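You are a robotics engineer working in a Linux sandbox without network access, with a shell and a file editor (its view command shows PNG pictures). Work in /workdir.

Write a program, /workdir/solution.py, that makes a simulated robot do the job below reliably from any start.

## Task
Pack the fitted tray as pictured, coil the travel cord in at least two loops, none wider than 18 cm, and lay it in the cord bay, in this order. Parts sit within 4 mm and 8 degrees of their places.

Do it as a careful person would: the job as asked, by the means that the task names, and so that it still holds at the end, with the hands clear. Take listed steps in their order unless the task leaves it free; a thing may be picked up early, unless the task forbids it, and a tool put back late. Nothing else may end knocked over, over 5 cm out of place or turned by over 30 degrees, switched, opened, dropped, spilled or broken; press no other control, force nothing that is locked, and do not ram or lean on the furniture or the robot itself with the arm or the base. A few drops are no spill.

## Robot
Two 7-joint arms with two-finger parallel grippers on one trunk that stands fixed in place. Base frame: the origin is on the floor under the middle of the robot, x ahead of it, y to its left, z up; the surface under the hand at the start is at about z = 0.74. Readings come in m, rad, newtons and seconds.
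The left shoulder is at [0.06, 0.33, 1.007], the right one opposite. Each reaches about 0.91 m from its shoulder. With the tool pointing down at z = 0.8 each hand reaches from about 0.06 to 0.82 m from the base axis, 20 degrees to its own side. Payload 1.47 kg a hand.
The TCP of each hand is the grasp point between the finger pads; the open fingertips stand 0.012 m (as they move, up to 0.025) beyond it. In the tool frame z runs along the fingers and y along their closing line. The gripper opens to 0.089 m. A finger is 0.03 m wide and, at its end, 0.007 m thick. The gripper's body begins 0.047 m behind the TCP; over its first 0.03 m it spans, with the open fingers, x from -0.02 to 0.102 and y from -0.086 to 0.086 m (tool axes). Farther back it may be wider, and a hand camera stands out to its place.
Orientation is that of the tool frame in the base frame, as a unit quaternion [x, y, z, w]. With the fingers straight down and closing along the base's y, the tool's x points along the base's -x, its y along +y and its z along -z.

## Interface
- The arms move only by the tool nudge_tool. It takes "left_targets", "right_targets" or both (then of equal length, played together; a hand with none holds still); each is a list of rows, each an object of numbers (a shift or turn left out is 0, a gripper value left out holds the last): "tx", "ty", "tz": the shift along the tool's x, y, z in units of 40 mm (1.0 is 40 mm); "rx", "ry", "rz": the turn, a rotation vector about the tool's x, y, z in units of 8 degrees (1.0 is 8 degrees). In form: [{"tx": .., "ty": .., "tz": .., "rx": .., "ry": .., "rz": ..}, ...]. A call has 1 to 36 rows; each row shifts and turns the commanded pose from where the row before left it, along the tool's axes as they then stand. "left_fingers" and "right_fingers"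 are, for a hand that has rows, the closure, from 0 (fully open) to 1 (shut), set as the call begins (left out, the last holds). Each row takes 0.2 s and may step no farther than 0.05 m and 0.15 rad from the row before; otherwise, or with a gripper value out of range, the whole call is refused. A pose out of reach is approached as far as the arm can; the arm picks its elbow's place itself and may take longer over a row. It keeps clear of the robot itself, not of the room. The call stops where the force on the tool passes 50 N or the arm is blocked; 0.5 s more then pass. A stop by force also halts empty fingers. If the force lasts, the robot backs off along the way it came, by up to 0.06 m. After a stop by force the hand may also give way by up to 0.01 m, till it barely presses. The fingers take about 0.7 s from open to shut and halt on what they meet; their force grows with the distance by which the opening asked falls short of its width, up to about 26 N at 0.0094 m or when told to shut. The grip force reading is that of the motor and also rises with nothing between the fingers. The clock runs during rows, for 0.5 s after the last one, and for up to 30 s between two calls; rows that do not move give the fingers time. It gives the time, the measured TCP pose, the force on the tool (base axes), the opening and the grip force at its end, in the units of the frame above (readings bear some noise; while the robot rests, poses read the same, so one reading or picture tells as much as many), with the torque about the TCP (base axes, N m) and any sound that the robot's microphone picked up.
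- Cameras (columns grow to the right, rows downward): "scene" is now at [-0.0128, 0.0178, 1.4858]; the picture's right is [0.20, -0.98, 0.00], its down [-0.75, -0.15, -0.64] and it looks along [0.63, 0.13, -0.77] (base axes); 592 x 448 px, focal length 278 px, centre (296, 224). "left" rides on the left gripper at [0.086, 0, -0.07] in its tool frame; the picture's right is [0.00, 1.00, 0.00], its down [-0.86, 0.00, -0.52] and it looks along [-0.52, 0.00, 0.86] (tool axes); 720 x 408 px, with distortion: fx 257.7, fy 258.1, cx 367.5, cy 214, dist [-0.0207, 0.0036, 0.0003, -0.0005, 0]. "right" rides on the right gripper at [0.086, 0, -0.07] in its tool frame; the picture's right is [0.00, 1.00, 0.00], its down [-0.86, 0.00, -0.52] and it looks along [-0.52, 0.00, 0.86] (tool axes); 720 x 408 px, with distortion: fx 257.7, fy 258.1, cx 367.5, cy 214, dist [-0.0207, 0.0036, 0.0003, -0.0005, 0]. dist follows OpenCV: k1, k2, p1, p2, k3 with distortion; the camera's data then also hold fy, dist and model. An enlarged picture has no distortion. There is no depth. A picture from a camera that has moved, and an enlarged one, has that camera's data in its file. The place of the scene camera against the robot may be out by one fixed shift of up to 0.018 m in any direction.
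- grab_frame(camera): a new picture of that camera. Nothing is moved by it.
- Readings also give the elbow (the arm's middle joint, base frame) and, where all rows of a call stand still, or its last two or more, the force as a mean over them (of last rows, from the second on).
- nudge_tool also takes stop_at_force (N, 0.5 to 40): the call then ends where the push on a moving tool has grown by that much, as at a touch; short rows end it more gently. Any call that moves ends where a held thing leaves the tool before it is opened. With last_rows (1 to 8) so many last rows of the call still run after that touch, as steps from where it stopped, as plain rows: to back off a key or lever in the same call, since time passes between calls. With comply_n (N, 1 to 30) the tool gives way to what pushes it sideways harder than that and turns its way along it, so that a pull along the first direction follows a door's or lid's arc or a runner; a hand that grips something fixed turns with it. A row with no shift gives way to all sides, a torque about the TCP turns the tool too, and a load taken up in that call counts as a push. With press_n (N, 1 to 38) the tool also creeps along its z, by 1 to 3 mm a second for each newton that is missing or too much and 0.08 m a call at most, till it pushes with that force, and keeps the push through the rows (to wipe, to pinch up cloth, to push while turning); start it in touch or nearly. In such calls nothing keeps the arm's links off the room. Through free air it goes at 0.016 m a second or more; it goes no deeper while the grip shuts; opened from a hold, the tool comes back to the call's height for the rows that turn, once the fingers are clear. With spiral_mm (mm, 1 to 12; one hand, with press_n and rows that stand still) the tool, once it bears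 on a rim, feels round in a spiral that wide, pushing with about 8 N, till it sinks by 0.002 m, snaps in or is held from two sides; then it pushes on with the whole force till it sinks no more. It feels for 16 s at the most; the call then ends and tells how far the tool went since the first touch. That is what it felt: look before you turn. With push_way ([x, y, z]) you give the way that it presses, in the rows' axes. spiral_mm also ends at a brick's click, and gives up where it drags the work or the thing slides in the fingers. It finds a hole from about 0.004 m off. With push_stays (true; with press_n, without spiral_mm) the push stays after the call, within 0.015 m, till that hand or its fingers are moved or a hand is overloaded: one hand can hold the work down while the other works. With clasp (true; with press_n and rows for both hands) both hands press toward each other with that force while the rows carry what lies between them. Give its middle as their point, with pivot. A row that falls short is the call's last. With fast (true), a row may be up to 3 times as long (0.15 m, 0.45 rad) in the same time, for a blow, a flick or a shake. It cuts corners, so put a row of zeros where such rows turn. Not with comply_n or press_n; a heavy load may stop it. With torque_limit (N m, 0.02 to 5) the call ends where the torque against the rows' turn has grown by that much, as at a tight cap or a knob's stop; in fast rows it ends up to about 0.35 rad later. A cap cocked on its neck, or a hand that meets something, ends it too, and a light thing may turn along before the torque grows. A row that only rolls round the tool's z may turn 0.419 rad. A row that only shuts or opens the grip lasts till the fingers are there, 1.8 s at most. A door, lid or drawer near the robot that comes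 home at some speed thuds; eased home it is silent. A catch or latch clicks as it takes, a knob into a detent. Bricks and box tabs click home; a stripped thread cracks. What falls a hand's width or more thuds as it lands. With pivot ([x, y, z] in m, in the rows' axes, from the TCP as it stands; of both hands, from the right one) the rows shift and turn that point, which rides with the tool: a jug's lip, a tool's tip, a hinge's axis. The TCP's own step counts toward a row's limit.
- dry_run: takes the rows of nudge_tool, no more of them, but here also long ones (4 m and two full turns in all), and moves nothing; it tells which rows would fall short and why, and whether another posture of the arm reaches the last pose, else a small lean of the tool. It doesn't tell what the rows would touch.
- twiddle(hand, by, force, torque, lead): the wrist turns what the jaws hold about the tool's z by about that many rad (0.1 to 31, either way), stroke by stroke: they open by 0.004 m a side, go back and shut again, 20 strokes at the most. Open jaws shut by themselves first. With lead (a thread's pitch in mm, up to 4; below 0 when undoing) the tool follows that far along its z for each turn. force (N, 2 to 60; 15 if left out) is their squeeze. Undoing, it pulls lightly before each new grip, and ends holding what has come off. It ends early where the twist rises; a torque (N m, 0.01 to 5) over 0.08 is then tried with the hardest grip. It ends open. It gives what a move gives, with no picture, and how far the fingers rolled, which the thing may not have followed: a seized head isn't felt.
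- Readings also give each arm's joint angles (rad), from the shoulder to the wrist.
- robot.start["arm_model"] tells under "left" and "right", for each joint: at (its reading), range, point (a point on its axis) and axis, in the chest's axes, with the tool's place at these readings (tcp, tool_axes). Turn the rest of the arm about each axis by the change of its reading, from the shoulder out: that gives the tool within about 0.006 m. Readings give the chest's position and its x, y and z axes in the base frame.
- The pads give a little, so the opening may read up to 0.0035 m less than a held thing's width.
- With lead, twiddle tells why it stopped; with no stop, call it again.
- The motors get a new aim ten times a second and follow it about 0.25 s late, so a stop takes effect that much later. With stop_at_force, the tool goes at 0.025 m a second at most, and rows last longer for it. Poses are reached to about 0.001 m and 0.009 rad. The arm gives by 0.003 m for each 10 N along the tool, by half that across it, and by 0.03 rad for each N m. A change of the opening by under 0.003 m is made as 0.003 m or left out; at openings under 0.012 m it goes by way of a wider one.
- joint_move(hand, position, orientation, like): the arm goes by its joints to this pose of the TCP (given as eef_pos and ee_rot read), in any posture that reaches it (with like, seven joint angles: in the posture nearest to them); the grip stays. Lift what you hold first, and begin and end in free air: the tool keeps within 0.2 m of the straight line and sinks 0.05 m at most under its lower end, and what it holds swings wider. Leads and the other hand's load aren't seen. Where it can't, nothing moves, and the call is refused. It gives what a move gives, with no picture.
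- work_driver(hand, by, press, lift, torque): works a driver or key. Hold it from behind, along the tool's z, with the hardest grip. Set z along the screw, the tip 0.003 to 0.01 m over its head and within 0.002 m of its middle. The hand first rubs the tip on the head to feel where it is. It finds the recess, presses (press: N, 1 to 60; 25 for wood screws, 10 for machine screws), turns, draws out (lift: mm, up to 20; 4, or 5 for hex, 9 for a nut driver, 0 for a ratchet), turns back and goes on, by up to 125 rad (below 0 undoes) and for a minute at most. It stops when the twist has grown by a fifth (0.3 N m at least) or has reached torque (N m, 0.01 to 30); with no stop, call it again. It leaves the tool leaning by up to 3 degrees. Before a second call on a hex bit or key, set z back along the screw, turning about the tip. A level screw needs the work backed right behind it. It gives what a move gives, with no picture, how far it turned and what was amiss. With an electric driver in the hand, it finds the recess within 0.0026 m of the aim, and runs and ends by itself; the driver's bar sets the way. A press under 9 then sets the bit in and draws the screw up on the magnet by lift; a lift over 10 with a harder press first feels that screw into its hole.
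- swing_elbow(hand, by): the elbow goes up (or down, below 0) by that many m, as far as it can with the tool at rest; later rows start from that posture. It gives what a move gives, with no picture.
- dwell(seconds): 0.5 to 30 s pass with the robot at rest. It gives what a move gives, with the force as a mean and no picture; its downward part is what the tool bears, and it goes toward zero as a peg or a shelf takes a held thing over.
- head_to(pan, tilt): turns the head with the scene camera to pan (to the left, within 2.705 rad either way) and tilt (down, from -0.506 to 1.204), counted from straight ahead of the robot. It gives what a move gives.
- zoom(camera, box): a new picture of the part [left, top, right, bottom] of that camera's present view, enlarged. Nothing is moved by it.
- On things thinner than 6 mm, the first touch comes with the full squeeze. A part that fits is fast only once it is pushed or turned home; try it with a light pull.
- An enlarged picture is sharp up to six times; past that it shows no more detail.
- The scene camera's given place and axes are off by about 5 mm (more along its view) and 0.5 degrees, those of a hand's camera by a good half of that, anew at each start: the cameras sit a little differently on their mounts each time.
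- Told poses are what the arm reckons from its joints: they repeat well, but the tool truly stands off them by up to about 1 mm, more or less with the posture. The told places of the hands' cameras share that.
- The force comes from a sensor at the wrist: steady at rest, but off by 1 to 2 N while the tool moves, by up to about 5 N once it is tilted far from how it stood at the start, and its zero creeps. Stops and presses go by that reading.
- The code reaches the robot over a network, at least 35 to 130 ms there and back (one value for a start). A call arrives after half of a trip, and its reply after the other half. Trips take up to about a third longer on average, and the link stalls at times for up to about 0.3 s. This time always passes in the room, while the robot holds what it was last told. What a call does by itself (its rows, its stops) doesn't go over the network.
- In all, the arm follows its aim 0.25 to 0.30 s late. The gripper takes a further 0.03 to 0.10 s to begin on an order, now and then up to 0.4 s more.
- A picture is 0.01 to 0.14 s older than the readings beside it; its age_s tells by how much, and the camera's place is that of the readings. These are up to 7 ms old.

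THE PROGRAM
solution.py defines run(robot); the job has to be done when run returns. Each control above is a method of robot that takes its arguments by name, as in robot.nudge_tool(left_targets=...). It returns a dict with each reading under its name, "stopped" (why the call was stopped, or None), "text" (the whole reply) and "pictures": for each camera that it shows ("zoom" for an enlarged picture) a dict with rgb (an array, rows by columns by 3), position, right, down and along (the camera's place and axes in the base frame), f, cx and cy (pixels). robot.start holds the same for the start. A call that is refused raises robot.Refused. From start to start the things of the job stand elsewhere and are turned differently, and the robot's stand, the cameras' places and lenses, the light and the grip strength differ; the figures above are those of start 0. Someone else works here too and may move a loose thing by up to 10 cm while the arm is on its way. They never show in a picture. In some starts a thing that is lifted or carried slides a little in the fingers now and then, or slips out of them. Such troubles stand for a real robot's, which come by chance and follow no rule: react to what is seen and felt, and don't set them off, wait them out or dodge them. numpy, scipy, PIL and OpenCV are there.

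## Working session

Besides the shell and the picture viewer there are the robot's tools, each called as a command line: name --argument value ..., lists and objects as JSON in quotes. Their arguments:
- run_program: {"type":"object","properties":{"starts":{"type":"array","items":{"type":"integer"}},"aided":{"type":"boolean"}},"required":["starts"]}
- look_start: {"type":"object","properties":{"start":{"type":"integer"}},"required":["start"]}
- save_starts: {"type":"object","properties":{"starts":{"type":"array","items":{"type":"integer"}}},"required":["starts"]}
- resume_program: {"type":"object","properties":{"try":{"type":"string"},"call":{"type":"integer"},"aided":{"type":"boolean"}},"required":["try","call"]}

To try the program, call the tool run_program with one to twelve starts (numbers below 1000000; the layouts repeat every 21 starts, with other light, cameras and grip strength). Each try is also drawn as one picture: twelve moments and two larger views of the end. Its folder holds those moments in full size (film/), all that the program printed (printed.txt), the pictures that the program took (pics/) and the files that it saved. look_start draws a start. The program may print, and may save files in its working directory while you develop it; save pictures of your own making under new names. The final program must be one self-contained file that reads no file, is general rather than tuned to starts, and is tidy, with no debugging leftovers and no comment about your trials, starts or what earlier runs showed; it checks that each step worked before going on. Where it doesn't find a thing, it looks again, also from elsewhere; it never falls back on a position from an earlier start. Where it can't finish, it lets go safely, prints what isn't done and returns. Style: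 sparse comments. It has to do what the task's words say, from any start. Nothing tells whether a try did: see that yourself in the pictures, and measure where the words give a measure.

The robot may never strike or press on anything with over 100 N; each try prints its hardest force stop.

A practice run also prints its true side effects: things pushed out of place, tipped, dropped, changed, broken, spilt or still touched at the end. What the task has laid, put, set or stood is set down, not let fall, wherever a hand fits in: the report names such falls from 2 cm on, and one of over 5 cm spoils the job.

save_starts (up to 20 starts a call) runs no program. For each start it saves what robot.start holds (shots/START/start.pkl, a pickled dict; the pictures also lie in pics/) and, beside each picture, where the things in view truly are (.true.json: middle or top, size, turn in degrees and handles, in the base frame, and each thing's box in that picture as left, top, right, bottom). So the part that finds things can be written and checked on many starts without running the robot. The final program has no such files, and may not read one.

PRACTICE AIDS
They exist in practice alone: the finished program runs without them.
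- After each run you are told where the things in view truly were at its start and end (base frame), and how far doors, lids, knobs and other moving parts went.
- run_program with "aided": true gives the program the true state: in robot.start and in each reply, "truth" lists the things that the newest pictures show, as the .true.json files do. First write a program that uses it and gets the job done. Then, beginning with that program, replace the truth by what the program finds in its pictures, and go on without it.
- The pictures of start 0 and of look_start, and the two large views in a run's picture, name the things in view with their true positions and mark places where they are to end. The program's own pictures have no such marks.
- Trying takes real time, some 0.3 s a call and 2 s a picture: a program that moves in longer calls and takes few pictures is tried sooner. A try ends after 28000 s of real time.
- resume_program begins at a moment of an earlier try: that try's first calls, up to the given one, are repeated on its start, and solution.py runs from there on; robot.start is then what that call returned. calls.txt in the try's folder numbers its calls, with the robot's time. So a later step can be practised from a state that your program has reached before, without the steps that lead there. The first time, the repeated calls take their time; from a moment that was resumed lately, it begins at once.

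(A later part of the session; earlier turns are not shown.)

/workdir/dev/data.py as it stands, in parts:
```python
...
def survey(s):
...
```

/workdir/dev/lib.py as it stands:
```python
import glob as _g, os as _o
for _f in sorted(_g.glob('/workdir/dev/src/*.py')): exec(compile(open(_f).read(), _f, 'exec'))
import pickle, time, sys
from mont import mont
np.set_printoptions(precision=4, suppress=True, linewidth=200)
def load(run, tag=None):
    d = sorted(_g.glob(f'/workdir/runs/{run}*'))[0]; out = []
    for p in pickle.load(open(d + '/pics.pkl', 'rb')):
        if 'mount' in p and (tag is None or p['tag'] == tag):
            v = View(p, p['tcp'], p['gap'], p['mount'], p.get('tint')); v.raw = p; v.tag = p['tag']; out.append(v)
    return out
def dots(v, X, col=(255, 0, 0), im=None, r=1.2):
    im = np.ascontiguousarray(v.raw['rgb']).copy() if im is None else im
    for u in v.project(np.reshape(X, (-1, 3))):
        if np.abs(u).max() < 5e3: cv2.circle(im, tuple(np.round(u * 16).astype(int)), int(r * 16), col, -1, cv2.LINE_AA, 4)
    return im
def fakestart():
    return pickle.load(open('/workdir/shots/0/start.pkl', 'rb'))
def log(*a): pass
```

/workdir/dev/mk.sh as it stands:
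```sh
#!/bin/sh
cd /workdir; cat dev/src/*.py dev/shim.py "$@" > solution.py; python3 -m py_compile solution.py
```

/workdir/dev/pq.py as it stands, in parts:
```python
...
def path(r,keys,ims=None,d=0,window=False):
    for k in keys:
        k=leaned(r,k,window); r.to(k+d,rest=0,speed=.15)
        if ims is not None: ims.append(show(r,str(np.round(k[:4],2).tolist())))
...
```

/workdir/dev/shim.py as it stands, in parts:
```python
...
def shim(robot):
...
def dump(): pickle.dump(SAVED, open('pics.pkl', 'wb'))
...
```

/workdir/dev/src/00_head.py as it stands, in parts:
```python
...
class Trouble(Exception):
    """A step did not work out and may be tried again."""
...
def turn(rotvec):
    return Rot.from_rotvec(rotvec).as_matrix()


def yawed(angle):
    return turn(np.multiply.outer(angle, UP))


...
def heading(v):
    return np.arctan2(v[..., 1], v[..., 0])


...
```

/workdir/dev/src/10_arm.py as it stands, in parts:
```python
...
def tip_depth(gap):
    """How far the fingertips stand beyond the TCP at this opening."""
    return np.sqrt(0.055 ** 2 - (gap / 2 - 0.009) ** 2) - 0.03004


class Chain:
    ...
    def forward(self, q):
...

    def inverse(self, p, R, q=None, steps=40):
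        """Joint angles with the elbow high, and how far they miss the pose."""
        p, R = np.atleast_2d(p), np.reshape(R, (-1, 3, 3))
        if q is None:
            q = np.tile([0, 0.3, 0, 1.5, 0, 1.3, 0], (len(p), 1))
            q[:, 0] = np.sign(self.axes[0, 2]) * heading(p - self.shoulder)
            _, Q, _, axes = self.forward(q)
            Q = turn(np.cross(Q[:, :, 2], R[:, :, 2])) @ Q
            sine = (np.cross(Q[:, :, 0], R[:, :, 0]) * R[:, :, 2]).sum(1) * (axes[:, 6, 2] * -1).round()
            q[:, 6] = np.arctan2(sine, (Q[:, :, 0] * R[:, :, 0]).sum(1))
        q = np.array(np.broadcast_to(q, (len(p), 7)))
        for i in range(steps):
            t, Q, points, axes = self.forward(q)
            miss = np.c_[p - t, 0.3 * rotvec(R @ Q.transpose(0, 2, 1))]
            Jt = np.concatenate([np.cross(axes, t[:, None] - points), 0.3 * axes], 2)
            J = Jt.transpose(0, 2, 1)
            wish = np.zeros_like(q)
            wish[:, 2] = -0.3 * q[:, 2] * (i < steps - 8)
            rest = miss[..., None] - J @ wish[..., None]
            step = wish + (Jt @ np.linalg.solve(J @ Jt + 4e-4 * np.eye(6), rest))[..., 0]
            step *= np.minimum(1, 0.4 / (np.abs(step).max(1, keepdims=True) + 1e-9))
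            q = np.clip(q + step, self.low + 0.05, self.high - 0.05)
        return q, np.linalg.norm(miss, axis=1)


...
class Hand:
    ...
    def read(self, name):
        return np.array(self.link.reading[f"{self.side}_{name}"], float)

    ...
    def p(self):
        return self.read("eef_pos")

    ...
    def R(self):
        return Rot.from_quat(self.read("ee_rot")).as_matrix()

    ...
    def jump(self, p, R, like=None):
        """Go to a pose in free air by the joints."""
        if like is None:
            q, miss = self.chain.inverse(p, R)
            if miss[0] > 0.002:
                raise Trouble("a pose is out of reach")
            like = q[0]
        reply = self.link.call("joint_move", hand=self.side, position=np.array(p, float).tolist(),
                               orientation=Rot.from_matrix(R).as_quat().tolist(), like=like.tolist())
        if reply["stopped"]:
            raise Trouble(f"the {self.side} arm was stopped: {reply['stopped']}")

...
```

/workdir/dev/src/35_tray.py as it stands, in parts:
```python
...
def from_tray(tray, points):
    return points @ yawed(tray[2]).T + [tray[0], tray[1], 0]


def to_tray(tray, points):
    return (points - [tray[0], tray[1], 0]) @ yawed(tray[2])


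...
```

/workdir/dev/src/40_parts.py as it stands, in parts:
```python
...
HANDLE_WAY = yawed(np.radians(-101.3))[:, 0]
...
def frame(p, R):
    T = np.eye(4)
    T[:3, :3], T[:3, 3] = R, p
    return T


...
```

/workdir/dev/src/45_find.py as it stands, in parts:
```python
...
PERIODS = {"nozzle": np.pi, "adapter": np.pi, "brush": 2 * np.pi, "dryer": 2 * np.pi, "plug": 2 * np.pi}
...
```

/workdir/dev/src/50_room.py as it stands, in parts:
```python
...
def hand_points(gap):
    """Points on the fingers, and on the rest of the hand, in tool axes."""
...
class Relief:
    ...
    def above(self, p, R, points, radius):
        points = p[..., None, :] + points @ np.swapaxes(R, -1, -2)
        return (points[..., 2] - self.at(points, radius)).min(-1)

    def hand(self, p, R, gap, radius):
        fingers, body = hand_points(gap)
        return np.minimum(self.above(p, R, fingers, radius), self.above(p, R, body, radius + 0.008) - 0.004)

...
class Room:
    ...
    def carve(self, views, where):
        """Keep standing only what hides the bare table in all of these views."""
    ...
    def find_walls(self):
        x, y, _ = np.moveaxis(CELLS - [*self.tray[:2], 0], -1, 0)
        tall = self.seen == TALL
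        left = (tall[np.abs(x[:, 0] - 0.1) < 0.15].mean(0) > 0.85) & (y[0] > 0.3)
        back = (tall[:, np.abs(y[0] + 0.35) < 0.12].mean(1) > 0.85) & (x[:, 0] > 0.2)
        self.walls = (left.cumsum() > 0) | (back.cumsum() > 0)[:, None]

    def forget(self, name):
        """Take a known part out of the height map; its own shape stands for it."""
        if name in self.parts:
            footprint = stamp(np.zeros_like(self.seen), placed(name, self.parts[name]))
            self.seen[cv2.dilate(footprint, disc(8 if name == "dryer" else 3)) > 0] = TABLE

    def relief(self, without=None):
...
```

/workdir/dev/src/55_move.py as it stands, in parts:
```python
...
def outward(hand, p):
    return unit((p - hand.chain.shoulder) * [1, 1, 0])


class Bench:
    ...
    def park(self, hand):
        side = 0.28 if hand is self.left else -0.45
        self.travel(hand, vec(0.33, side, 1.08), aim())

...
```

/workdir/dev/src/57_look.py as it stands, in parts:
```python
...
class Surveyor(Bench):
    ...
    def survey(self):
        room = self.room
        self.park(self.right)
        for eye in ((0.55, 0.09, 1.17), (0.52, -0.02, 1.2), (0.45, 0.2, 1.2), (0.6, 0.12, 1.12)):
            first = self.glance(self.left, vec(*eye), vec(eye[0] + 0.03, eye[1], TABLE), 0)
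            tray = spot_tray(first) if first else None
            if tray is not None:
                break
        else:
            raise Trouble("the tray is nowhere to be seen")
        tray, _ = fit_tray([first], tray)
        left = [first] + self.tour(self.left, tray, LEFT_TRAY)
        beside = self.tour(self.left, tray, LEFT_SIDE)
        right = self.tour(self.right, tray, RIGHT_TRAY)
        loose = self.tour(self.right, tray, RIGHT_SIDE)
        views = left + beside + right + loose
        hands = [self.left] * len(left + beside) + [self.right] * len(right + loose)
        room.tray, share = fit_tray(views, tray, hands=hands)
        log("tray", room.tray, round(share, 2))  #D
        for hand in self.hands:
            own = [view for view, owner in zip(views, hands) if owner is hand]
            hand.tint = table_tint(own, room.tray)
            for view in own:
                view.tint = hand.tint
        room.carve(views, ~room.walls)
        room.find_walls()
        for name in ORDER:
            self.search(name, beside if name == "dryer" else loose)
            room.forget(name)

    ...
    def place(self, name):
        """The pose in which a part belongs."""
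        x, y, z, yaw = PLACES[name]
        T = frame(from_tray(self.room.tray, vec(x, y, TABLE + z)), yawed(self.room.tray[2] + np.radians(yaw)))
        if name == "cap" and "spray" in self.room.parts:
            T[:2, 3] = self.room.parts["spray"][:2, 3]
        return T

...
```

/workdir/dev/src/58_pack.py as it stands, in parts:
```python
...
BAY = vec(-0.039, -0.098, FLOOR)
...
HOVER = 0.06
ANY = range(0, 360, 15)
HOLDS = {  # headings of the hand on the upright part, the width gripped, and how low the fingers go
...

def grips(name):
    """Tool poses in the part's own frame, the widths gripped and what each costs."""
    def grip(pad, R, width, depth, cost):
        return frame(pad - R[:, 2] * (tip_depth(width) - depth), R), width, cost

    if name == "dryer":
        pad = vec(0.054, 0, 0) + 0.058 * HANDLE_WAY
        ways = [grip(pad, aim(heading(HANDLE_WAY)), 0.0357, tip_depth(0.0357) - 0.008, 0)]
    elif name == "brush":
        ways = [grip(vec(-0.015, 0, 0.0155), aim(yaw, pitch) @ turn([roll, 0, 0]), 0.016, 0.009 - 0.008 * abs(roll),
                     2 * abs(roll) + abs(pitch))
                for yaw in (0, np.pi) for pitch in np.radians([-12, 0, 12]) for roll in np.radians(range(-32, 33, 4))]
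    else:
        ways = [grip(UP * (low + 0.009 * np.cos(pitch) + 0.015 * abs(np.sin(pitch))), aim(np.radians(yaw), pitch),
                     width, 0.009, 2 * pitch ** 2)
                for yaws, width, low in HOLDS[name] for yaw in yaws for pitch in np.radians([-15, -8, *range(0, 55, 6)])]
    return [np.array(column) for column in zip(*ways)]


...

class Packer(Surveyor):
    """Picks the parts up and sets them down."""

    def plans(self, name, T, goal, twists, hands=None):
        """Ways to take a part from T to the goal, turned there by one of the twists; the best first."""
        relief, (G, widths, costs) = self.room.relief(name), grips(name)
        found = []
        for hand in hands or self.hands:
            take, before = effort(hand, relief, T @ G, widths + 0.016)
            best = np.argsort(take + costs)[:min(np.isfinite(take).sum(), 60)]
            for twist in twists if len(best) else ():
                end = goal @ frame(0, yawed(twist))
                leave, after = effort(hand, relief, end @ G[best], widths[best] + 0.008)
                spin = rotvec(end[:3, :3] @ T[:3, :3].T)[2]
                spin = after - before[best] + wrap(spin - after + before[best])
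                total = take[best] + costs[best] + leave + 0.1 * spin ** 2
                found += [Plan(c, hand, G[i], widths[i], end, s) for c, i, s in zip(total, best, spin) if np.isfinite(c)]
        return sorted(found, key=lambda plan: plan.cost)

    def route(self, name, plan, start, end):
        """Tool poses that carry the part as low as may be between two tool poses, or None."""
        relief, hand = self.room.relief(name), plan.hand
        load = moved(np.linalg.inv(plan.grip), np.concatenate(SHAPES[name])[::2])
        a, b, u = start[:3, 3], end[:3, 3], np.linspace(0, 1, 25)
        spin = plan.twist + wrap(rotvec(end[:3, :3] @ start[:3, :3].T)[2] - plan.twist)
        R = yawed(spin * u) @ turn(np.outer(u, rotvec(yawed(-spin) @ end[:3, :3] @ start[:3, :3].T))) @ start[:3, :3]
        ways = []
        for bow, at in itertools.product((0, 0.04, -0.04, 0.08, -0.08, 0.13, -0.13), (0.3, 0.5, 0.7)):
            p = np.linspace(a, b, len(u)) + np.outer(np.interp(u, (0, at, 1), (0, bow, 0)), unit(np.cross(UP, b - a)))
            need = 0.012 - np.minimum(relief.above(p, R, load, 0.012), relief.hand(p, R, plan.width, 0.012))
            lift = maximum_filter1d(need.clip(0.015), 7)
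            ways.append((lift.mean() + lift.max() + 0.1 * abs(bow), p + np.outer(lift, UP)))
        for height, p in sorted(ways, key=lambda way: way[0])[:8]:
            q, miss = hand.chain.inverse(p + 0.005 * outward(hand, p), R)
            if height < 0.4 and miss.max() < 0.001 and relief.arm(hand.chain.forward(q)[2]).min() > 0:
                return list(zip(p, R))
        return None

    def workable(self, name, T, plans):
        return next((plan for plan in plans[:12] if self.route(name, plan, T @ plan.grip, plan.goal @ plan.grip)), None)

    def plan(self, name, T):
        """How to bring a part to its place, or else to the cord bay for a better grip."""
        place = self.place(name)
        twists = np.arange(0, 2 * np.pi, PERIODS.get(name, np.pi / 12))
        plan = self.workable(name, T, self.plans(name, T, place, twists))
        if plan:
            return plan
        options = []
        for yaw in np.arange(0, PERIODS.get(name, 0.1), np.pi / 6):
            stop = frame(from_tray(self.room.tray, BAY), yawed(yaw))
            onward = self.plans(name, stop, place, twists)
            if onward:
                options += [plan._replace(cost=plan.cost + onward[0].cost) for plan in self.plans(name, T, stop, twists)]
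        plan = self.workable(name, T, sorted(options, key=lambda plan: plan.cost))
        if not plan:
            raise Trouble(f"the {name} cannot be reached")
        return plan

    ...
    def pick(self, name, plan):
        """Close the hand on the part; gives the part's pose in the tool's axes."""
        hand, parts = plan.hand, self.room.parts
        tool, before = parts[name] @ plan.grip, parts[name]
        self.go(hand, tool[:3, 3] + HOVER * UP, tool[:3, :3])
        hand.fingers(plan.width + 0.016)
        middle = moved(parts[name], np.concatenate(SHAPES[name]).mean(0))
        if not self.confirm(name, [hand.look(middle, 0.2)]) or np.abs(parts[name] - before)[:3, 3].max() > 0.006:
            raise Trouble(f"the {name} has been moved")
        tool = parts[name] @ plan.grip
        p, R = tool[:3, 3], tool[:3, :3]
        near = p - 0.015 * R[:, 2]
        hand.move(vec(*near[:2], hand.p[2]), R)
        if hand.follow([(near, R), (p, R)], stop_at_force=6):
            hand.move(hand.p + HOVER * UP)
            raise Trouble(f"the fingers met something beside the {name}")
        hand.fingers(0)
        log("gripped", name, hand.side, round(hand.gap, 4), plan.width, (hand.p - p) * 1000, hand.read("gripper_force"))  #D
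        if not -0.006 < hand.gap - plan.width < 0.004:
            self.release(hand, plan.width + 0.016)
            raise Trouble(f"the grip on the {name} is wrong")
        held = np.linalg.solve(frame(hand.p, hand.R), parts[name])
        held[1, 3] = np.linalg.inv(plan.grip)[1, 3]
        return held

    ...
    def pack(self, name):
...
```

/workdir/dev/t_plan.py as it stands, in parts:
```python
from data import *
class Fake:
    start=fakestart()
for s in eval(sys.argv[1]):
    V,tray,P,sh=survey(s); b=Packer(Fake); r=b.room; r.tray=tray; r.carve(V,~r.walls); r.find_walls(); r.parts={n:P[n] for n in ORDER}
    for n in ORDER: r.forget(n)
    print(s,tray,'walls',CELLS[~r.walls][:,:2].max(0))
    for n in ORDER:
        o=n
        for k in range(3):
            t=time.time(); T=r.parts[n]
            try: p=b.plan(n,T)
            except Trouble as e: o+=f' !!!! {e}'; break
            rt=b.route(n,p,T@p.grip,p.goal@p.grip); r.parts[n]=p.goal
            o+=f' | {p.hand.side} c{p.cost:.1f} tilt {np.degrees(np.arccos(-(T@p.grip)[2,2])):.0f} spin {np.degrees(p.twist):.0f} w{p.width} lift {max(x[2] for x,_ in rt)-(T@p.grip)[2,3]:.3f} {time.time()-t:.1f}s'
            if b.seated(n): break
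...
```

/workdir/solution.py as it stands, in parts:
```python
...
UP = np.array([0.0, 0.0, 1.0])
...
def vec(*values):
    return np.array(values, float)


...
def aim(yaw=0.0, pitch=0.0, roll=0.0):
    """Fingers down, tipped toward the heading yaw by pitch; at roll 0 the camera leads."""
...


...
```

```bash
cd /workdir; python3 - <<'E'
s=open('dev/src/58_pack.py').read()
s=s.replace("tip_depth(0.0357) - 0.008, 0)]","0.011, 0)]")
old=s[s.index("        plan = self.workable(name, T, self.plans(name, T, place, twists))"):s.index("        if not plan:\n            raise Trouble(f\"the {name} cannot")]
new='''        plan = self.workable(name, T, self.plans(name, T, place, twists))
        staged = np.linalg.norm(to_tray(self.room.tray, T[:3, 3]) - BAY) < 0.02
        if plan and (plan.cost < 1.5 or staged or name == "dryer"):
            return plan
        options = [plan] if plan else []
        for yaw in np.arange(0, PERIODS.get(name, 0.1), np.pi / 6):
            stop = frame(from_tray(self.room.tray, BAY), yawed(yaw))
            onward = self.plans(name, stop, place, twists)
            if onward:
                options += [way._replace(cost=way.cost + 0.5 * onward[0].cost) for way in self.plans(name, T, stop, twists)]
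        plan = self.workable(name, T, sorted(options, key=lambda way: way.cost))
'''
s=s.replace(old,new)
open('dev/src/58_pack.py','w').write(s)
E
timeout 560 python3 dev/t_plan.py "range(12)"; tail -1 /tmp/p2_58.log | cut -c1-400
```

```text
0 [0.6241 0.11   0.0007] walls [0.988 0.556]
   diffuser | right c0.1 tilt 12 spin 10 w0.051 lift 0.053 1.9s
   nozzle | right c1.1 tilt 30 spin -9 w0.056 lift 0.042 4.2s | left c1.0 tilt 0 spin -30 w0.056 lift 0.094 0.5s
   adapter | left c0.5 tilt 12 spin -27 w0.032 lift 0.046 0.5s
   spray | right c1.0 tilt 24 spin 81 w0.028 lift 0.042 0.9s
   cap | left c0.8 tilt 18 spin 6 w0.028 lift 0.089 2.3s
   brush | right c1.1 tilt 12 spin -5 w0.016 lift 0.042 0.3s
   dryer | left c0.4 tilt 16 spin 1 w0.0357 lift 0.068 0.2s
1 [ 0.6249  0.1101 -0.0002] walls [0.984 0.556]
   diffuser | right c0.1 tilt 12 spin 11 w0.051 lift 0.042 2.9s
   nozzle !!!! the nozzle cannot be reached
   adapter | right c0.3 tilt 0 spin 15 w0.032 lift 0.042 4.9s | left c0.5 tilt 0 spin 60 w0.032 lift 0.036 0.7s
   spray | right c0.8 tilt 24 spin 50 w0.028 lift 0.042 1.4s
   cap | left c1.4 tilt 36 spin 29 w0.028 lift 0.089 2.3s
   brush | right c1.2 tilt 12 spin -0 w0.016 lift 0.042 0.3s
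   dryer | left c0.4 tilt 16 spin 1 w0.0357 lift 0.068 0.2s
2 [ 0.6255  0.06   -0.    ] walls [0.988 0.504]
   diffuser | right c0.0 tilt 6 spin -2 w0.051 lift 0.042 2.7s
   nozzle | left c1.3 tilt 30 spin 9 w0.056 lift 0.066 0.6s
   adapter !!!! the adapter cannot be reached
   spray | right c0.7 tilt 18 spin 74 w0.028 lift 0.042 1.3s
   cap | right c1.1 tilt 18 spin 2 w0.028 lift 0.091 1.1s
   brush | right c1.2 tilt 4 spin -2 w0.016 lift 0.042 0.3s
   dryer | left c0.1 tilt 16 spin 1 w0.0357 lift 0.068 0.2s
3 [ 0.6747  0.06   -0.0003] walls [1.036 0.504]
   diffuser | right c0.2 tilt 18 spin 10 w0.051 lift 0.042 1.6s
   nozzle | left c0.7 tilt 30 spin 25 w0.056 lift 0.046 0.6s
   adapter | right c2.7 tilt 54 spin 31 w0.032 lift 0.042 3.6s | left c1.8 tilt 30 spin 60 w0.038 lift 0.039 0.5s
   spray | left c1.1 tilt 30 spin 47 w0.028 lift 0.042 2.2s
   cap | right c0.3 tilt 0 spin -4 w0.028 lift 0.042 6.1s | left c0.7 tilt 12 spin -0 w0.028 lift 0.088 2.5s
   brush | right c1.2 tilt 12 spin 1 w0.016 lift 0.042 4.5s | right c1.5 tilt 16 spin -0 w0.016 lift 0.036 0.3s
   dryer !!!! the dryer cannot be reached
4 [ 0.6751  0.0601 -0.0006] walls [1.04  0.508]
   diffuser | right c0.6 tilt 30 spin 19 w0.051 lift 0.042 1.3s
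   nozzle | right c0.2 tilt 0 spin -30 w0.051 lift 0.042 5.2s | left c0.3 tilt 18 spin -30 w0.056 lift 0.036 0.5s
   adapter | right c0.6 tilt 0 spin -13 w0.032 lift 0.042 4.4s | left c1.1 tilt 30 spin -60 w0.032 lift 0.036 0.6s
   spray | right c1.2 tilt 30 spin 32 w0.028 lift 0.044 1.6s
   cap | left c1.0 tilt 24 spin 9 w0.028 lift 0.091 2.9s
   brush | right c0.8 tilt 0 spin 1 w0.016 lift 0.042 4.2s | right c1.5 tilt 16 spin -0 w0.016 lift 0.036 0.3s
   dryer !!!! the dryer cannot be reached
5 [ 0.6753  0.0598 -0.0002] walls [1.036 0.508]
   diffuser | right c0.2 tilt 18 spin 5 w0.051 lift 0.042 2.0s
   nozzle | right c0.0 tilt 0 spin 2 w0.051 lift 0.042 5.8s | left c0.0 tilt 6 spin -0 w0.056 lift 0.050 1.0s
   adapter | left c1.2 tilt 30 spin -68 w0.032 lift 0.042 0.7s
   spray | right c0.3 tilt 0 spin 5 w0.028 lift 0.042 5.0s | left c0.7 tilt 12 spin -0 w0.028 lift 0.036 2.0s
   cap | left c1.2 tilt 30 spin 29 w0.028 lift 0.089 2.5s
   brush !!!! the brush cannot be reached
   dryer !!!! the dryer cannot be reached
6 [0.6248 0.1103 0.0009] walls [0.984 0.556]
   diffuser | left c0.0 tilt 0 spin -5 w0.051 lift 0.042 2.1s
   nozzle !!!! the nozzle cannot be reached
   adapter | left c0.6 tilt 0 spin 84 w0.032 lift 0.054 0.5s
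   spray | left c0.9 tilt 24 spin 61 w0.028 lift 0.042 2.0s
   cap | right c0.5 tilt 15 spin -1 w0.028 lift 0.042 5.6s | left c0.6 tilt 0 spin 0 w0.028 lift 0.088 2.9s
   brush | right c1.1 tilt 12 spin -1 w0.016 lift 0.042 0.3s
   dryer | left c0.4 tilt 16 spin 1 w0.0357 lift 0.068 0.3s
7 [0.6254 0.1108 0.0009] walls [0.988 0.556]
   diffuser | right c0.1 tilt 12 spin 13 w0.051 lift 0.042 2.7s
   nozzle !!!! the nozzle cannot be reached
   adapter | left c1.4 tilt 24 spin -6 w0.032 lift 0.042 0.5s
   spray | left c0.3 tilt 0 spin -13 w0.028 lift 0.042 2.1s
   cap | left c0.6 tilt 0 spin -2 w0.028 lift 0.089 2.7s
   brush | right c1.5 tilt 14 spin 1 w0.016 lift 0.042 0.3s
   dryer | left c0.1 tilt 16 spin 1 w0.0357 lift 0.068 0.2s
8 [ 0.6251  0.0597 -0.    ] walls [0.988 0.508]
   diffuser | right c0.0 tilt 6 spin 2 w0.051 lift 0.042 2.3s
   nozzle !!!! the nozzle cannot be reached
   adapter | left c0.3 tilt 0 spin -10 w0.032 lift 0.042 0.5s
   spray | right c0.2 tilt 0 spin 5 w0.028 lift 0.042 5.8s | left c0.3 tilt 0 spin -15 w0.028 lift 0.036 2.2s
   cap | right c1.1 tilt 18 spin 90 w0.028 lift 0.089 1.4s
   brush | right c1.2 tilt 4 spin -0 w0.016 lift 0.042 0.3s
   dryer | left c0.4 tilt 16 spin 1 w0.0357 lift 0.068 0.3s
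9 [0.6251 0.0607 0.0009] walls [0.988 0.508]
   diffuser | right c0.4 tilt 24 spin 14 w0.051 lift 0.067 0.8s
   nozzle | left c0.6 tilt 30 spin 24 w0.056 lift 0.046 0.3s
   adapter | left c0.7 tilt 18 spin 33 w0.032 lift 0.042 0.4s
   spray | right c0.2 tilt 0 spin -4 w0.028 lift 0.042 5.3s | left c0.3 tilt 0 spin -15 w0.028 lift 0.036 2.2s
   cap | right c0.8 tilt 18 spin 20 w0.028 lift 0.089 1.4s
   brush | right c1.3 tilt 8 spin -2 w0.016 lift 0.049 0.3s
   dryer | left c0.4 tilt 16 spin 1 w0.0357 lift 0.068 0.3s
10 [ 0.6245  0.1097 -0.0002] walls [0.984 0.556]
   diffuser | right c0.1 tilt 12 spin 9 w0.051 lift 0.042 2.9s
   nozzle !!!! the nozzle cannot be reached
   adapter | right c0.3 tilt 0 spin 24 w0.032 lift 0.042 4.7s | left c0.5 tilt 0 spin 60 w0.032 lift 0.036 0.4s
   spray | left c0.6 tilt 0 spin 6 w0.028 lift 0.042 1.9s
   cap | left c1.4 tilt 36 spin 40 w0.028 lift 0.089 1.4s
   brush | right c1.1 tilt 12 spin -3 w0.016 lift 0.042 0.2s
   dryer | left c0.1 tilt 16 spin 1 w0.0357 lift 0.068 0.3s
11 [0.6747 0.0603 0.0006] walls [1.036 0.508]
   diffuser | left c0.6 tilt 30 spin 27 w0.051 lift 0.042 2.4s
   nozzle | right c0.0 tilt 0 spin -3 w0.056 lift 0.042 4.7s | left c0.0 tilt 6 spin 0 w0.056 lift 0.050 0.7s
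   adapter | right c2.9 tilt 54 spin -40 w0.032 lift 0.042 3.3s | left c1.4 tilt 30 spin -90 w0.032 lift 0.036 0.5s
   spray | left c1.2 tilt 30 spin 20 w0.028 lift 0.042 1.8s
   cap | right c0.3 tilt 0 spin 7 w0.028 lift 0.042 4.9s | left c0.7 tilt 12 spin 0 w0.028 lift 0.088 2.4s
   brush | right c1.4 tilt 16 spin 11 w0.016 lift 0.042 3.1s | right c1.5 tilt 16 spin 0 w0.016 lift 0.036 0.3s
   dryer !!!! the dryer cannot be reached
40 70.43 100.79 s 0.88 [0.456, -0.226, 0.895, -114.598, 0.383, -0.151, 0.848, 40.011, 0.499, -0.159, 0.853, 31.712, 0.671, 0.006, 0.883, 124.406, 0.546, 0.033, 0.857, 142.162, 0.499, 0.149, 0.89, 225.555, 0.534, 0.018, 0.779, 261.752, 14.793, -7.974, 8.714, -8.008, -26.199, 0.18, 8.952, -0.773]
```

```bash
cd /workdir; cat > /tmp/d.py <<'E'
import sys; sys.path.insert(0,'dev')
from data import *
class Fake:
    start=fakestart()
for s,n in ((1,'nozzle'),(6,'nozzle'),(2,'adapter'),(5,'brush'),(3,'dryer')):
    V,tray,P,sh=survey(s); b=Packer(Fake); r=b.room; r.tray=tray; r.carve(V,~r.walls); r.find_walls(); r.parts={n:P[n] for n in ORDER}
    for k in ORDER: r.forget(k)
    for k in ORDER[:ORDER.index(n)]: r.parts[k]=b.place(k)
    rel=r.relief(n); G,w,c=grips(n); t=P[n]@G; p,R=t[:,:3,3],t[:,:3,:3]; h=b.left if n=='dryer' else b.right
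    q,m=h.chain.inverse(p+.015*outward(h,p),R); m2=h.chain.inverse(p+.015*outward(h,p)+HOVER*UP,R,q,16)[1]
    print(s,n,P[n][:3,3],'reach',(m<.001).sum(),(m+m2<.001).sum(), m.min(), m2.min())
    for i in np.flatnonzero(m<.001)[:14]:
        f,bd=hand_points(w[i]+.016); X=p[i]+f@R[i].T; j=(X[:,2]-rel.at(X,.004)).argmin(); Y=p[i]+bd@R[i].T; k=(Y[:,2]-rel.at(Y,.012)).argmin()
        print('  w',w[i],'tilt %.0f head %.0f'%(np.degrees(np.arccos(-R[i,2,2])),np.degrees(heading(R[i,:,2]))),'f %.3f'%rel.above(p[i],R[i],f,.004),X[j],'b %.3f'%rel.above(p[i],R[i],bd,.012),Y[k],'m2 %.4f q7 %.1f arm %.2f'%(m2[i],q[i,6],rel.arm(h.chain.forward(q[i])[2])[0]))
E
python3 /tmp/d.py
```

```text
1 nozzle [ 0.857 -0.168  0.74 ] reach 13 13 6.941476732098102e-13 1.5585608339616855e-14
  w 0.056 tilt 30 head -9 f -0.012 [ 0.8318 -0.1134  0.8133] b -0.064 [ 0.8242 -0.0852  0.8259] m2 0.0000 q7 0.6 arm 0.00
  w 0.056 tilt 36 head -9 f -0.030 [ 0.8344 -0.1138  0.8145] b -0.068 [ 0.82   -0.0846  0.8217] m2 0.0000 q7 0.7 arm 0.03
  w 0.056 tilt 42 head -9 f -0.024 [ 0.8316 -0.1134  0.8011] b -0.073 [ 0.8164 -0.084   0.817 ] m2 0.0000 q7 1.0 arm 0.03
  w 0.056 tilt 48 head -9 f -0.042 [ 0.8347 -0.1138  0.8032] b -0.078 [ 0.8134 -0.0835  0.8117] m2 0.0000 q7 1.3 arm 0.06
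  w 0.056 tilt 54 head -9 f -0.055 [ 0.8354 -0.1139  0.7898] b -0.086 [ 0.7926 -0.0802  0.8194] m2 0.0000 q7 1.6 arm 0.06
  w 0.051 tilt 30 head 36 f 0.007 [ 0.8692 -0.2005  0.7473] b -0.009 [ 0.8862 -0.1122  0.8616] m2 0.0000 q7 -0.7 arm 0.07
  w 0.051 tilt 36 head 36 f 0.007 [ 0.8703 -0.1998  0.7472] b 0.022 [ 0.8773 -0.1187  0.8678] m2 0.0000 q7 -0.9 arm 0.06
  w 0.051 tilt 42 head 36 f 0.007 [ 0.8714 -0.1989  0.7471] b 0.030 [ 0.7693 -0.1389  0.7936] m2 0.0000 q7 -1.1 arm 0.05
  w 0.051 tilt 48 head 36 f 0.007 [ 0.8726 -0.1981  0.7469] b 0.021 [ 0.7781 -0.2253  0.7925] m2 0.0000 q7 -1.4 arm 0.04
  w 0.051 tilt 54 head 36 f 0.007 [ 0.8738 -0.1972  0.7467] b 0.011 [ 0.7759 -0.2269  0.7824] m2 0.0000 q7 -1.7 arm 0.03
  w 0.051 tilt 42 head 51 f 0.007 [ 0.8789 -0.1942  0.7471] b 0.030 [ 0.7648 -0.1626  0.7936] m2 0.0000 q7 -1.3 arm 0.05
  w 0.051 tilt 48 head 51 f 0.007 [ 0.8798 -0.193   0.7469] b 0.025 [ 0.7774 -0.1768  0.7882] m2 0.0000 q7 -1.5 arm 0.04
  w 0.051 tilt 54 head 51 f 0.007 [ 0.8808 -0.1918  0.7467] b 0.016 [ 0.7797 -0.2301  0.7869] m2 0.0000 q7 -1.7 arm 0.03
6 nozzle [ 0.921 -0.183  0.74 ] reach 0 0 0.0031538543852048895 1.2257408279413734e-08
2 adapter [ 0.889 -0.184  0.74 ] reach 3 3 2.4409643701310743e-11 9.636913823001394e-16
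  w 0.038 tilt 42 head -12 f 0.029 [ 0.8777 -0.2092  0.7692] b -0.057 [ 0.8427 -0.1378  0.8178] m2 0.0000 q7 0.9 arm -0.06
  w 0.038 tilt 48 head -12 f 0.029 [ 0.8792 -0.2095  0.7692] b -0.063 [ 0.8395 -0.1371  0.8123] m2 0.0000 q7 1.1 arm -0.07
  w 0.038 tilt 54 head -12 f -0.011 [ 0.8506 -0.1339  0.802 ] b -0.082 [ 0.8093 -0.1299  0.8233] m2 0.0000 q7 1.4 arm -0.08
5 brush [ 0.869 -0.265  0.74 ] reach 16 16 6.262841614442353e-14 4.014841493721681e-15
  w 0.016 tilt 30 head 36 f -0.002 [ 0.8504 -0.2654  0.738 ] b 0.040 [ 0.8387 -0.3687  0.7796] m2 0.0000 q7 1.2 arm 0.10
  w 0.016 tilt 34 head 33 f -0.003 [ 0.8511 -0.2651  0.7373] b 0.034 [ 0.7835 -0.2956  0.7742] m2 0.0000 q7 1.0 arm 0.10
  w 0.016 tilt 24 head 15 f 0.001 [ 0.8432 -0.2419  0.7414] b 0.050 [ 0.7774 -0.2554  0.7898] m2 0.0002 q7 1.3 arm 0.11
  w 0.016 tilt 28 head 15 f 0.001 [ 0.844  -0.2417  0.7406] b 0.044 [ 0.775  -0.256   0.7842] m2 0.0000 q7 1.3 arm 0.11
  w 0.016 tilt 32 head 15 f -0.000 [ 0.8447 -0.2415  0.7398] b 0.038 [ 0.773  -0.2566  0.7784] m2 0.0000 q7 1.2 arm 0.10
  w 0.016 tilt 27 head -10 f -0.001 [ 0.8441 -0.245   0.7388] b 0.045 [ 0.7757 -0.2489  0.7853] m2 0.0000 q7 1.5 arm 0.11
  w 0.016 tilt 30 head -6 f -0.002 [ 0.8449 -0.245   0.738 ] b 0.040 [ 0.7736 -0.2506  0.7798] m2 0.0000 q7 1.5 arm 0.10
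  w 0.016 tilt 34 head -3 f -0.003 [ 0.8457 -0.2449  0.7373] b 0.034 [ 0.7719 -0.2523  0.7742] m2 0.0000 q7 1.5 arm 0.10
  w 0.016 tilt 34 head -3 f -0.003 [ 0.8457 -0.2449  0.7373] b 0.034 [ 0.7719 -0.2523  0.7742] m2 0.0000 q7 -1.6 arm 0.10
  w 0.016 tilt 30 head -6 f -0.002 [ 0.8449 -0.245   0.738 ] b 0.040 [ 0.7831 -0.1613  0.7796] m2 0.0000 q7 -1.6 arm 0.10
  w 0.016 tilt 27 head -10 f -0.001 [ 0.8441 -0.245   0.7388] b 0.015 [ 0.8346 -0.1419  0.8051] m2 0.0000 q7 -1.6 arm 0.11
  w 0.016 tilt 32 head 15 f -0.000 [ 0.852  -0.2685  0.7398] b 0.038 [ 0.7824 -0.2913  0.7784] m2 0.0000 q7 -1.9 arm 0.10
  w 0.016 tilt 28 head 15 f 0.001 [ 0.8512 -0.2687  0.7406] b 0.044 [ 0.7844 -0.2908  0.7842] m2 0.0000 q7 -1.8 arm 0.11
  w 0.016 tilt 24 head 15 f 0.001 [ 0.8505 -0.2689  0.7414] b 0.050 [ 0.7867 -0.2902  0.7898] m2 0.0001 q7 -1.8 arm 0.11
3 dryer [0.7027 0.453  0.782 ] reach 0 0 0.007099622052098221 0.0101992756552941
```

```bash
cd /workdir; python3 - <<'E'
s=open('dev/src/58_pack.py').read()
a=s.index('ANY = range'); b=s.index('class Packer')
s=s[:a]+'''OPENING = 0.013
ANY = range(0, 360, 12)
HOLDS = {  # headings of the hand on the upright part, the width gripped, and how low the fingers go
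    "diffuser": [(ANY, 0.051, 0.037)],
    "nozzle": [((90, 270), 0.056, 0.028)],
    "adapter": [((0, 180), 0.032, 0.027), ((90, 270), 0.038, 0.027)],
    "spray": [(ANY, 0.028, 0.022)],
    "cap": [(ANY, 0.028, 0.004)],
}
ROUGH_HOLDS = {"nozzle": [(ANY, 0.056, 0.003)], "adapter": [(ANY, 0.048, 0.012)]}  # good enough to fetch it
Plan = collections.namedtuple("Plan", "cost hand grip width goal twist")


def grips(name, rough):
    """Tool poses in the part's own frame, the widths gripped and what each costs."""
    def grip(pad, R, width, depth, cost):
        return frame(pad - R[:, 2] * (tip_depth(width) - depth), R), width, cost

    def across(pad, yaws, rolls, width, depth):
        return [grip(pad, aim(yaw, pitch) @ turn([roll, 0, 0]), width, depth - 0.011 * abs(roll), 2 * abs(roll) + abs(pitch))
                for yaw in yaws for pitch in np.radians([-12, 0, 12]) for roll in np.radians(rolls)]

    def upright(holds, extra):
        return [grip(UP * (low + 0.009 * np.cos(pitch) + 0.015 * abs(np.sin(pitch))) - short * yawed(yaw)[:, 0],
                     aim(yaw, pitch), width, 0.009, extra + 2 * pitch ** 2 + 200 * short)
                for yaws, width, low in holds for yaw in np.radians(yaws) for pitch in np.radians([-15, -8, *range(0, 61, 6)])
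                for short in ((0, 0.005) if pitch > 0.7 else (0,))]

    if name == "dryer":
        ways = across(vec(0.054, 0, 0) + 0.058 * HANDLE_WAY, [heading(HANDLE_WAY)], range(-16, 17, 4), 0.0357, 0.011)
    elif name == "brush":
        ways = across(vec(-0.015, 0, 0.0155), (0, np.pi), range(-36, 37, 4), 0.016, 0.009)
    else:
        ways = upright(HOLDS[name], 0) + upright(ROUGH_HOLDS.get(name, []) if rough else [], 0.7)
    return [np.array(column) for column in zip(*ways)]


def effort(hand, relief, poses, gaps):
    """The cost of working at these tool poses (infinite if out of reach or too tight), and the turn of the wrist."""
    cost, wound = np.full(len(poses), np.inf), np.zeros(len(poses))
    for gap in np.unique(gaps):
        i = np.flatnonzero((gaps == gap) & (poses[:, 2, 2] < -0.3) & hand.chain.near_enough(poses[:, :3, 3], poses[:, :3, :3]))
        i = i[relief.hand(poses[i, :3, 3], poses[i, :3, :3], gap, 0.004) > 0.0012]
        if not len(i):
            continue
        p, R = poses[i, :3, 3], poses[i, :3, :3]
        tight = sum(relief.hand(p - 0.015 * R[:, :, 2], R, gap, r) < 0.002 for r in (0.008, 0.016, 0.028))
        q, miss = hand.chain.inverse(p + 0.002 * outward(hand, p), R)
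        miss += hand.chain.inverse(p + HOVER * UP, R, q, 16)[1]
        stretch = np.minimum(hand.chain.inverse(p + 0.02 * outward(hand, p), R, q, 16)[1], 0.02)
        fine = (miss < 0.001) & (np.abs(q[:, 6]) < 2.75) & (relief.arm(hand.chain.forward(q)[2]) > 0)
        cost[i] = np.where(fine, 0.3 * tight + 80 * stretch + 0.02 * q[:, 6] ** 2 + 0.3 * q[:, 4] ** 2, np.inf)
        wound[i] = np.sign(hand.chain.axes[0, 2]) * (q[:, 0] + q[:, 2] - q[:, 6])
    return cost, wound


'''+s[b:]
s=s.replace("def plans(self, name, T, goal, twists, hands=None):","def plans(self, name, T, goal, twists, rough=False):").replace("grips(name)\n        found","grips(name, rough)\n        found").replace("for hand in hands or self.hands:","for hand in self.hands:")
s=s.replace("self.plans(name, T, stop, twists)]","self.plans(name, T, stop, twists, True)]").replace("widths + 0.016","widths + OPENING").replace("plan.width + 0.016","plan.width + OPENING")
s=s.replace("inverse(p + 0.005 * outward(hand, p), R)\n            if height","inverse(p, R)\n            if height")
s=s.replace("if not -0.006 < hand.gap - plan.width < 0.004:","if not 0.62 * plan.width < hand.gap < plan.width + 0.004:")
open('dev/src/58_pack.py','w').write(s)
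s=open('dev/src/10_arm.py').read()
s=s.replace('''    def inverse(self''','''    def near_enough(self, p, R):
        """A quick test that leaves out poses far beyond the arm's reach."""
        return np.linalg.norm(p - 0.247 * R[:, :, 2] - self.shoulder, axis=1) < 0.73

    def inverse(self''')
open('dev/src/10_arm.py','w').write(s)
E
timeout 560 python3 dev/t_plan.py "[1,2,3,5,6,7,8,10,11]"; tail -1 /tmp/p2_58.log | cut -c1-400
```

```text
1 [ 0.6249  0.1101 -0.0002] walls [0.984 0.556]
   diffuser | right c0.1 tilt 12 spin 11 w0.051 lift 0.042 2.3s
   nozzle | right c2.1 tilt 36 spin -21 w0.056 lift 0.042 2.1s | left c0.4 tilt 24 spin 30 w0.056 lift 0.036 0.3s
   adapter | left c1.3 tilt 18 spin 75 w0.038 lift 0.042 0.4s
   spray | right c0.8 tilt 24 spin 50 w0.028 lift 0.042 0.6s
   cap | left c1.4 tilt 36 spin 29 w0.028 lift 0.089 1.3s
   brush | right c1.2 tilt 12 spin -0 w0.016 lift 0.042 0.2s
   dryer | left c0.4 tilt 16 spin 1 w0.0357 lift 0.068 0.2s
2 [ 0.6255  0.06   -0.    ] walls [0.988 0.504]
   diffuser | right c0.0 tilt 6 spin -2 w0.051 lift 0.042 3.1s
   nozzle | left c1.3 tilt 30 spin 9 w0.056 lift 0.066 0.4s
   adapter | right c3.0 tilt 48 spin 12 w0.048 lift 0.042 3.2s | left c0.1 tilt 8 spin -0 w0.032 lift 0.036 0.6s
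   spray | right c0.7 tilt 18 spin 74 w0.028 lift 0.042 0.7s
   cap | right c1.3 tilt 24 spin 17 w0.028 lift 0.091 0.8s
   brush | right c1.2 tilt 4 spin -2 w0.016 lift 0.042 0.2s
   dryer | left c0.1 tilt 16 spin 1 w0.0357 lift 0.068 0.3s
3 [ 0.6747  0.06   -0.0003] walls [1.036 0.504]
   diffuser | right c0.5 tilt 12 spin 25 w0.051 lift 0.042 0.9s
   nozzle | left c0.7 tilt 30 spin 25 w0.056 lift 0.046 0.3s
   adapter | right c2.6 tilt 54 spin 31 w0.032 lift 0.042 3.2s | left c1.2 tilt 18 spin 60 w0.038 lift 0.039 0.3s
   spray | left c1.1 tilt 30 spin 62 w0.028 lift 0.042 0.8s
   cap | right c0.3 tilt 0 spin -4 w0.028 lift 0.042 4.3s | left c0.7 tilt 12 spin -0 w0.028 lift 0.088 1.2s
   brush | right c1.2 tilt 12 spin 1 w0.016 lift 0.042 4.2s | left c1.4 tilt 20 spin -0 w0.016 lift 0.036 0.3s
   dryer | left c0.6 tilt 14 spin 1 w0.0357 lift 0.068 0.3s
5 [ 0.6753  0.0598 -0.0002] walls [1.036 0.508]
   diffuser | right c0.2 tilt 18 spin 5 w0.051 lift 0.042 0.9s
   nozzle | right c0.3 tilt 0 spin 2 w0.056 lift 0.042 3.4s | left c0.0 tilt 6 spin -0 w0.056 lift 0.050 0.6s
   adapter | left c1.3 tilt 24 spin -68 w0.032 lift 0.042 0.4s
   spray | right c0.3 tilt 0 spin 5 w0.028 lift 0.042 3.5s | left c0.7 tilt 12 spin -0 w0.028 lift 0.036 1.3s
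   cap | left c1.2 tilt 30 spin 29 w0.028 lift 0.089 1.1s
   brush | right c1.8 tilt 28 spin 15 w0.016 lift 0.042 3.3s | left c1.5 tilt 20 spin -30 w0.016 lift 0.036 0.3s
   dryer | left c0.6 tilt 14 spin 1 w0.0357 lift 0.068 0.2s
6 [0.6248 0.1103 0.0009] walls [0.984 0.556]
   diffuser | left c0.0 tilt 0 spin 10 w0.051 lift 0.042 1.8s
   nozzle | right c4.1 tilt 48 spin 10 w0.056 lift 0.042 2.3s | left c0.8 tilt 36 spin 30 w0.056 lift 0.036 0.2s
   adapter | left c0.6 tilt 0 spin 84 w0.032 lift 0.054 0.4s
   spray | left c0.8 tilt 24 spin -44 w0.028 lift 0.042 1.3s
   cap | right c0.5 tilt 15 spin -16 w0.028 lift 0.042 3.9s | left c0.6 tilt 0 spin 0 w0.028 lift 0.088 1.7s
   brush | right c1.1 tilt 12 spin -1 w0.016 lift 0.042 0.2s
   dryer | left c0.4 tilt 16 spin 1 w0.0357 lift 0.068 0.2s
7 [0.6254 0.1108 0.0009] walls [0.988 0.556]
   diffuser | right c0.1 tilt 12 spin 13 w0.051 lift 0.042 1.8s
   nozzle | right c2.1 tilt 42 spin 31 w0.056 lift 0.043 2.6s | left c0.4 tilt 24 spin 30 w0.056 lift 0.036 0.3s
   adapter | left c1.4 tilt 24 spin -6 w0.032 lift 0.042 0.5s
   spray | left c0.3 tilt 0 spin 2 w0.028 lift 0.042 1.5s
   cap | left c0.6 tilt 0 spin -2 w0.028 lift 0.089 1.6s
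   brush | right c1.4 tilt 13 spin 1 w0.016 lift 0.042 0.3s
   dryer | left c0.1 tilt 16 spin 1 w0.0357 lift 0.068 0.4s
8 [ 0.6251  0.0597 -0.    ] walls [0.988 0.508]
   diffuser | right c0.0 tilt 6 spin 2 w0.051 lift 0.042 2.1s
   nozzle | right c1.8 tilt 18 spin -17 w0.056 lift 0.042 2.4s | left c1.7 tilt 42 spin -60 w0.056 lift 0.036 0.3s
   adapter | left c0.4 tilt 0 spin -10 w0.032 lift 0.042 0.4s
   spray | right c0.2 tilt 0 spin 5 w0.028 lift 0.042 4.7s | left c0.3 tilt 0 spin -15 w0.028 lift 0.036 1.6s
   cap | right c1.0 tilt 18 spin 75 w0.028 lift 0.089 0.9s
   brush | right c1.2 tilt 4 spin -0 w0.016 lift 0.042 0.3s
   dryer | left c0.4 tilt 16 spin 1 w0.0357 lift 0.068 0.3s
10 [ 0.6245  0.1097 -0.0002] walls [0.984 0.556]
   diffuser | right c0.1 tilt 12 spin 9 w0.051 lift 0.042 2.8s
   nozzle | right c4.1 tilt 54 spin 46 w0.056 lift 0.042 2.3s | left c1.1 tilt 42 spin 30 w0.056 lift 0.036 0.4s
   adapter | left c1.3 tilt 18 spin 84 w0.038 lift 0.046 0.5s
   spray | left c0.4 tilt 12 spin -9 w0.028 lift 0.042 1.5s
   cap | left c1.4 tilt 36 spin 40 w0.028 lift 0.089 1.5s
   brush | right c1.1 tilt 12 spin -3 w0.016 lift 0.042 0.3s
   dryer | left c0.1 tilt 16 spin 1 w0.0357 lift 0.068 0.3s
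11 [0.6747 0.0603 0.0006] walls [1.036 0.508]
   diffuser | right c0.5 tilt 12 spin 12 w0.051 lift 0.042 2.3s
   nozzle | right c0.0 tilt 0 spin -3 w0.056 lift 0.042 3.5s | left c0.0 tilt 6 spin 0 w0.056 lift 0.050 0.6s
   adapter | right c2.9 tilt 48 spin -10 w0.032 lift 0.042 3.7s | left c1.2 tilt 18 spin 60 w0.038 lift 0.039 0.5s
   spray | left c1.2 tilt 30 spin -25 w0.028 lift 0.042 1.2s
   cap | right c0.3 tilt 0 spin 7 w0.028 lift 0.042 3.1s | left c0.7 tilt 12 spin 0 w0.028 lift 0.088 1.6s
   brush | right c1.3 tilt 16 spin 11 w0.016 lift 0.042 4.8s | left c1.4 tilt 20 spin 0 w0.016 lift 0.036 0.4s
   dryer | left c0.6 tilt 14 spin 1 w0.0357 lift 0.068 0.3s
49 51.13 94.56 s 0.9 [0.448, -0.199, 0.853, -100.59, 0.392, -0.132, 0.88, 62.916, 0.456, -0.178, 0.904, 48.779, 0.669, 0.05, 0.889, 157.875, 0.546, 0.077, 0.846, 121.97, 0.51, 0.172, 0.848, 212.533, 0.54, 0.012, 0.78, 256.044, 16.037, 1.174, -8.954, -0.965, -22.814, 11.671, 8.621, -1.954]
```

```bash
cd /workdir; cat > dev/e_pack.py <<'E'
def run(robot):
    shim(robot); b = Packer(robot)
    try:
        b.survey()
        for name in ORDER: b.pack(name)
        b.park(b.left); b.park(b.right)
    except Trouble as t: print('gave up:', t)
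    finally: dump()
E
dev/mk.sh dev/e_pack.py
```

```text
(no output)
```

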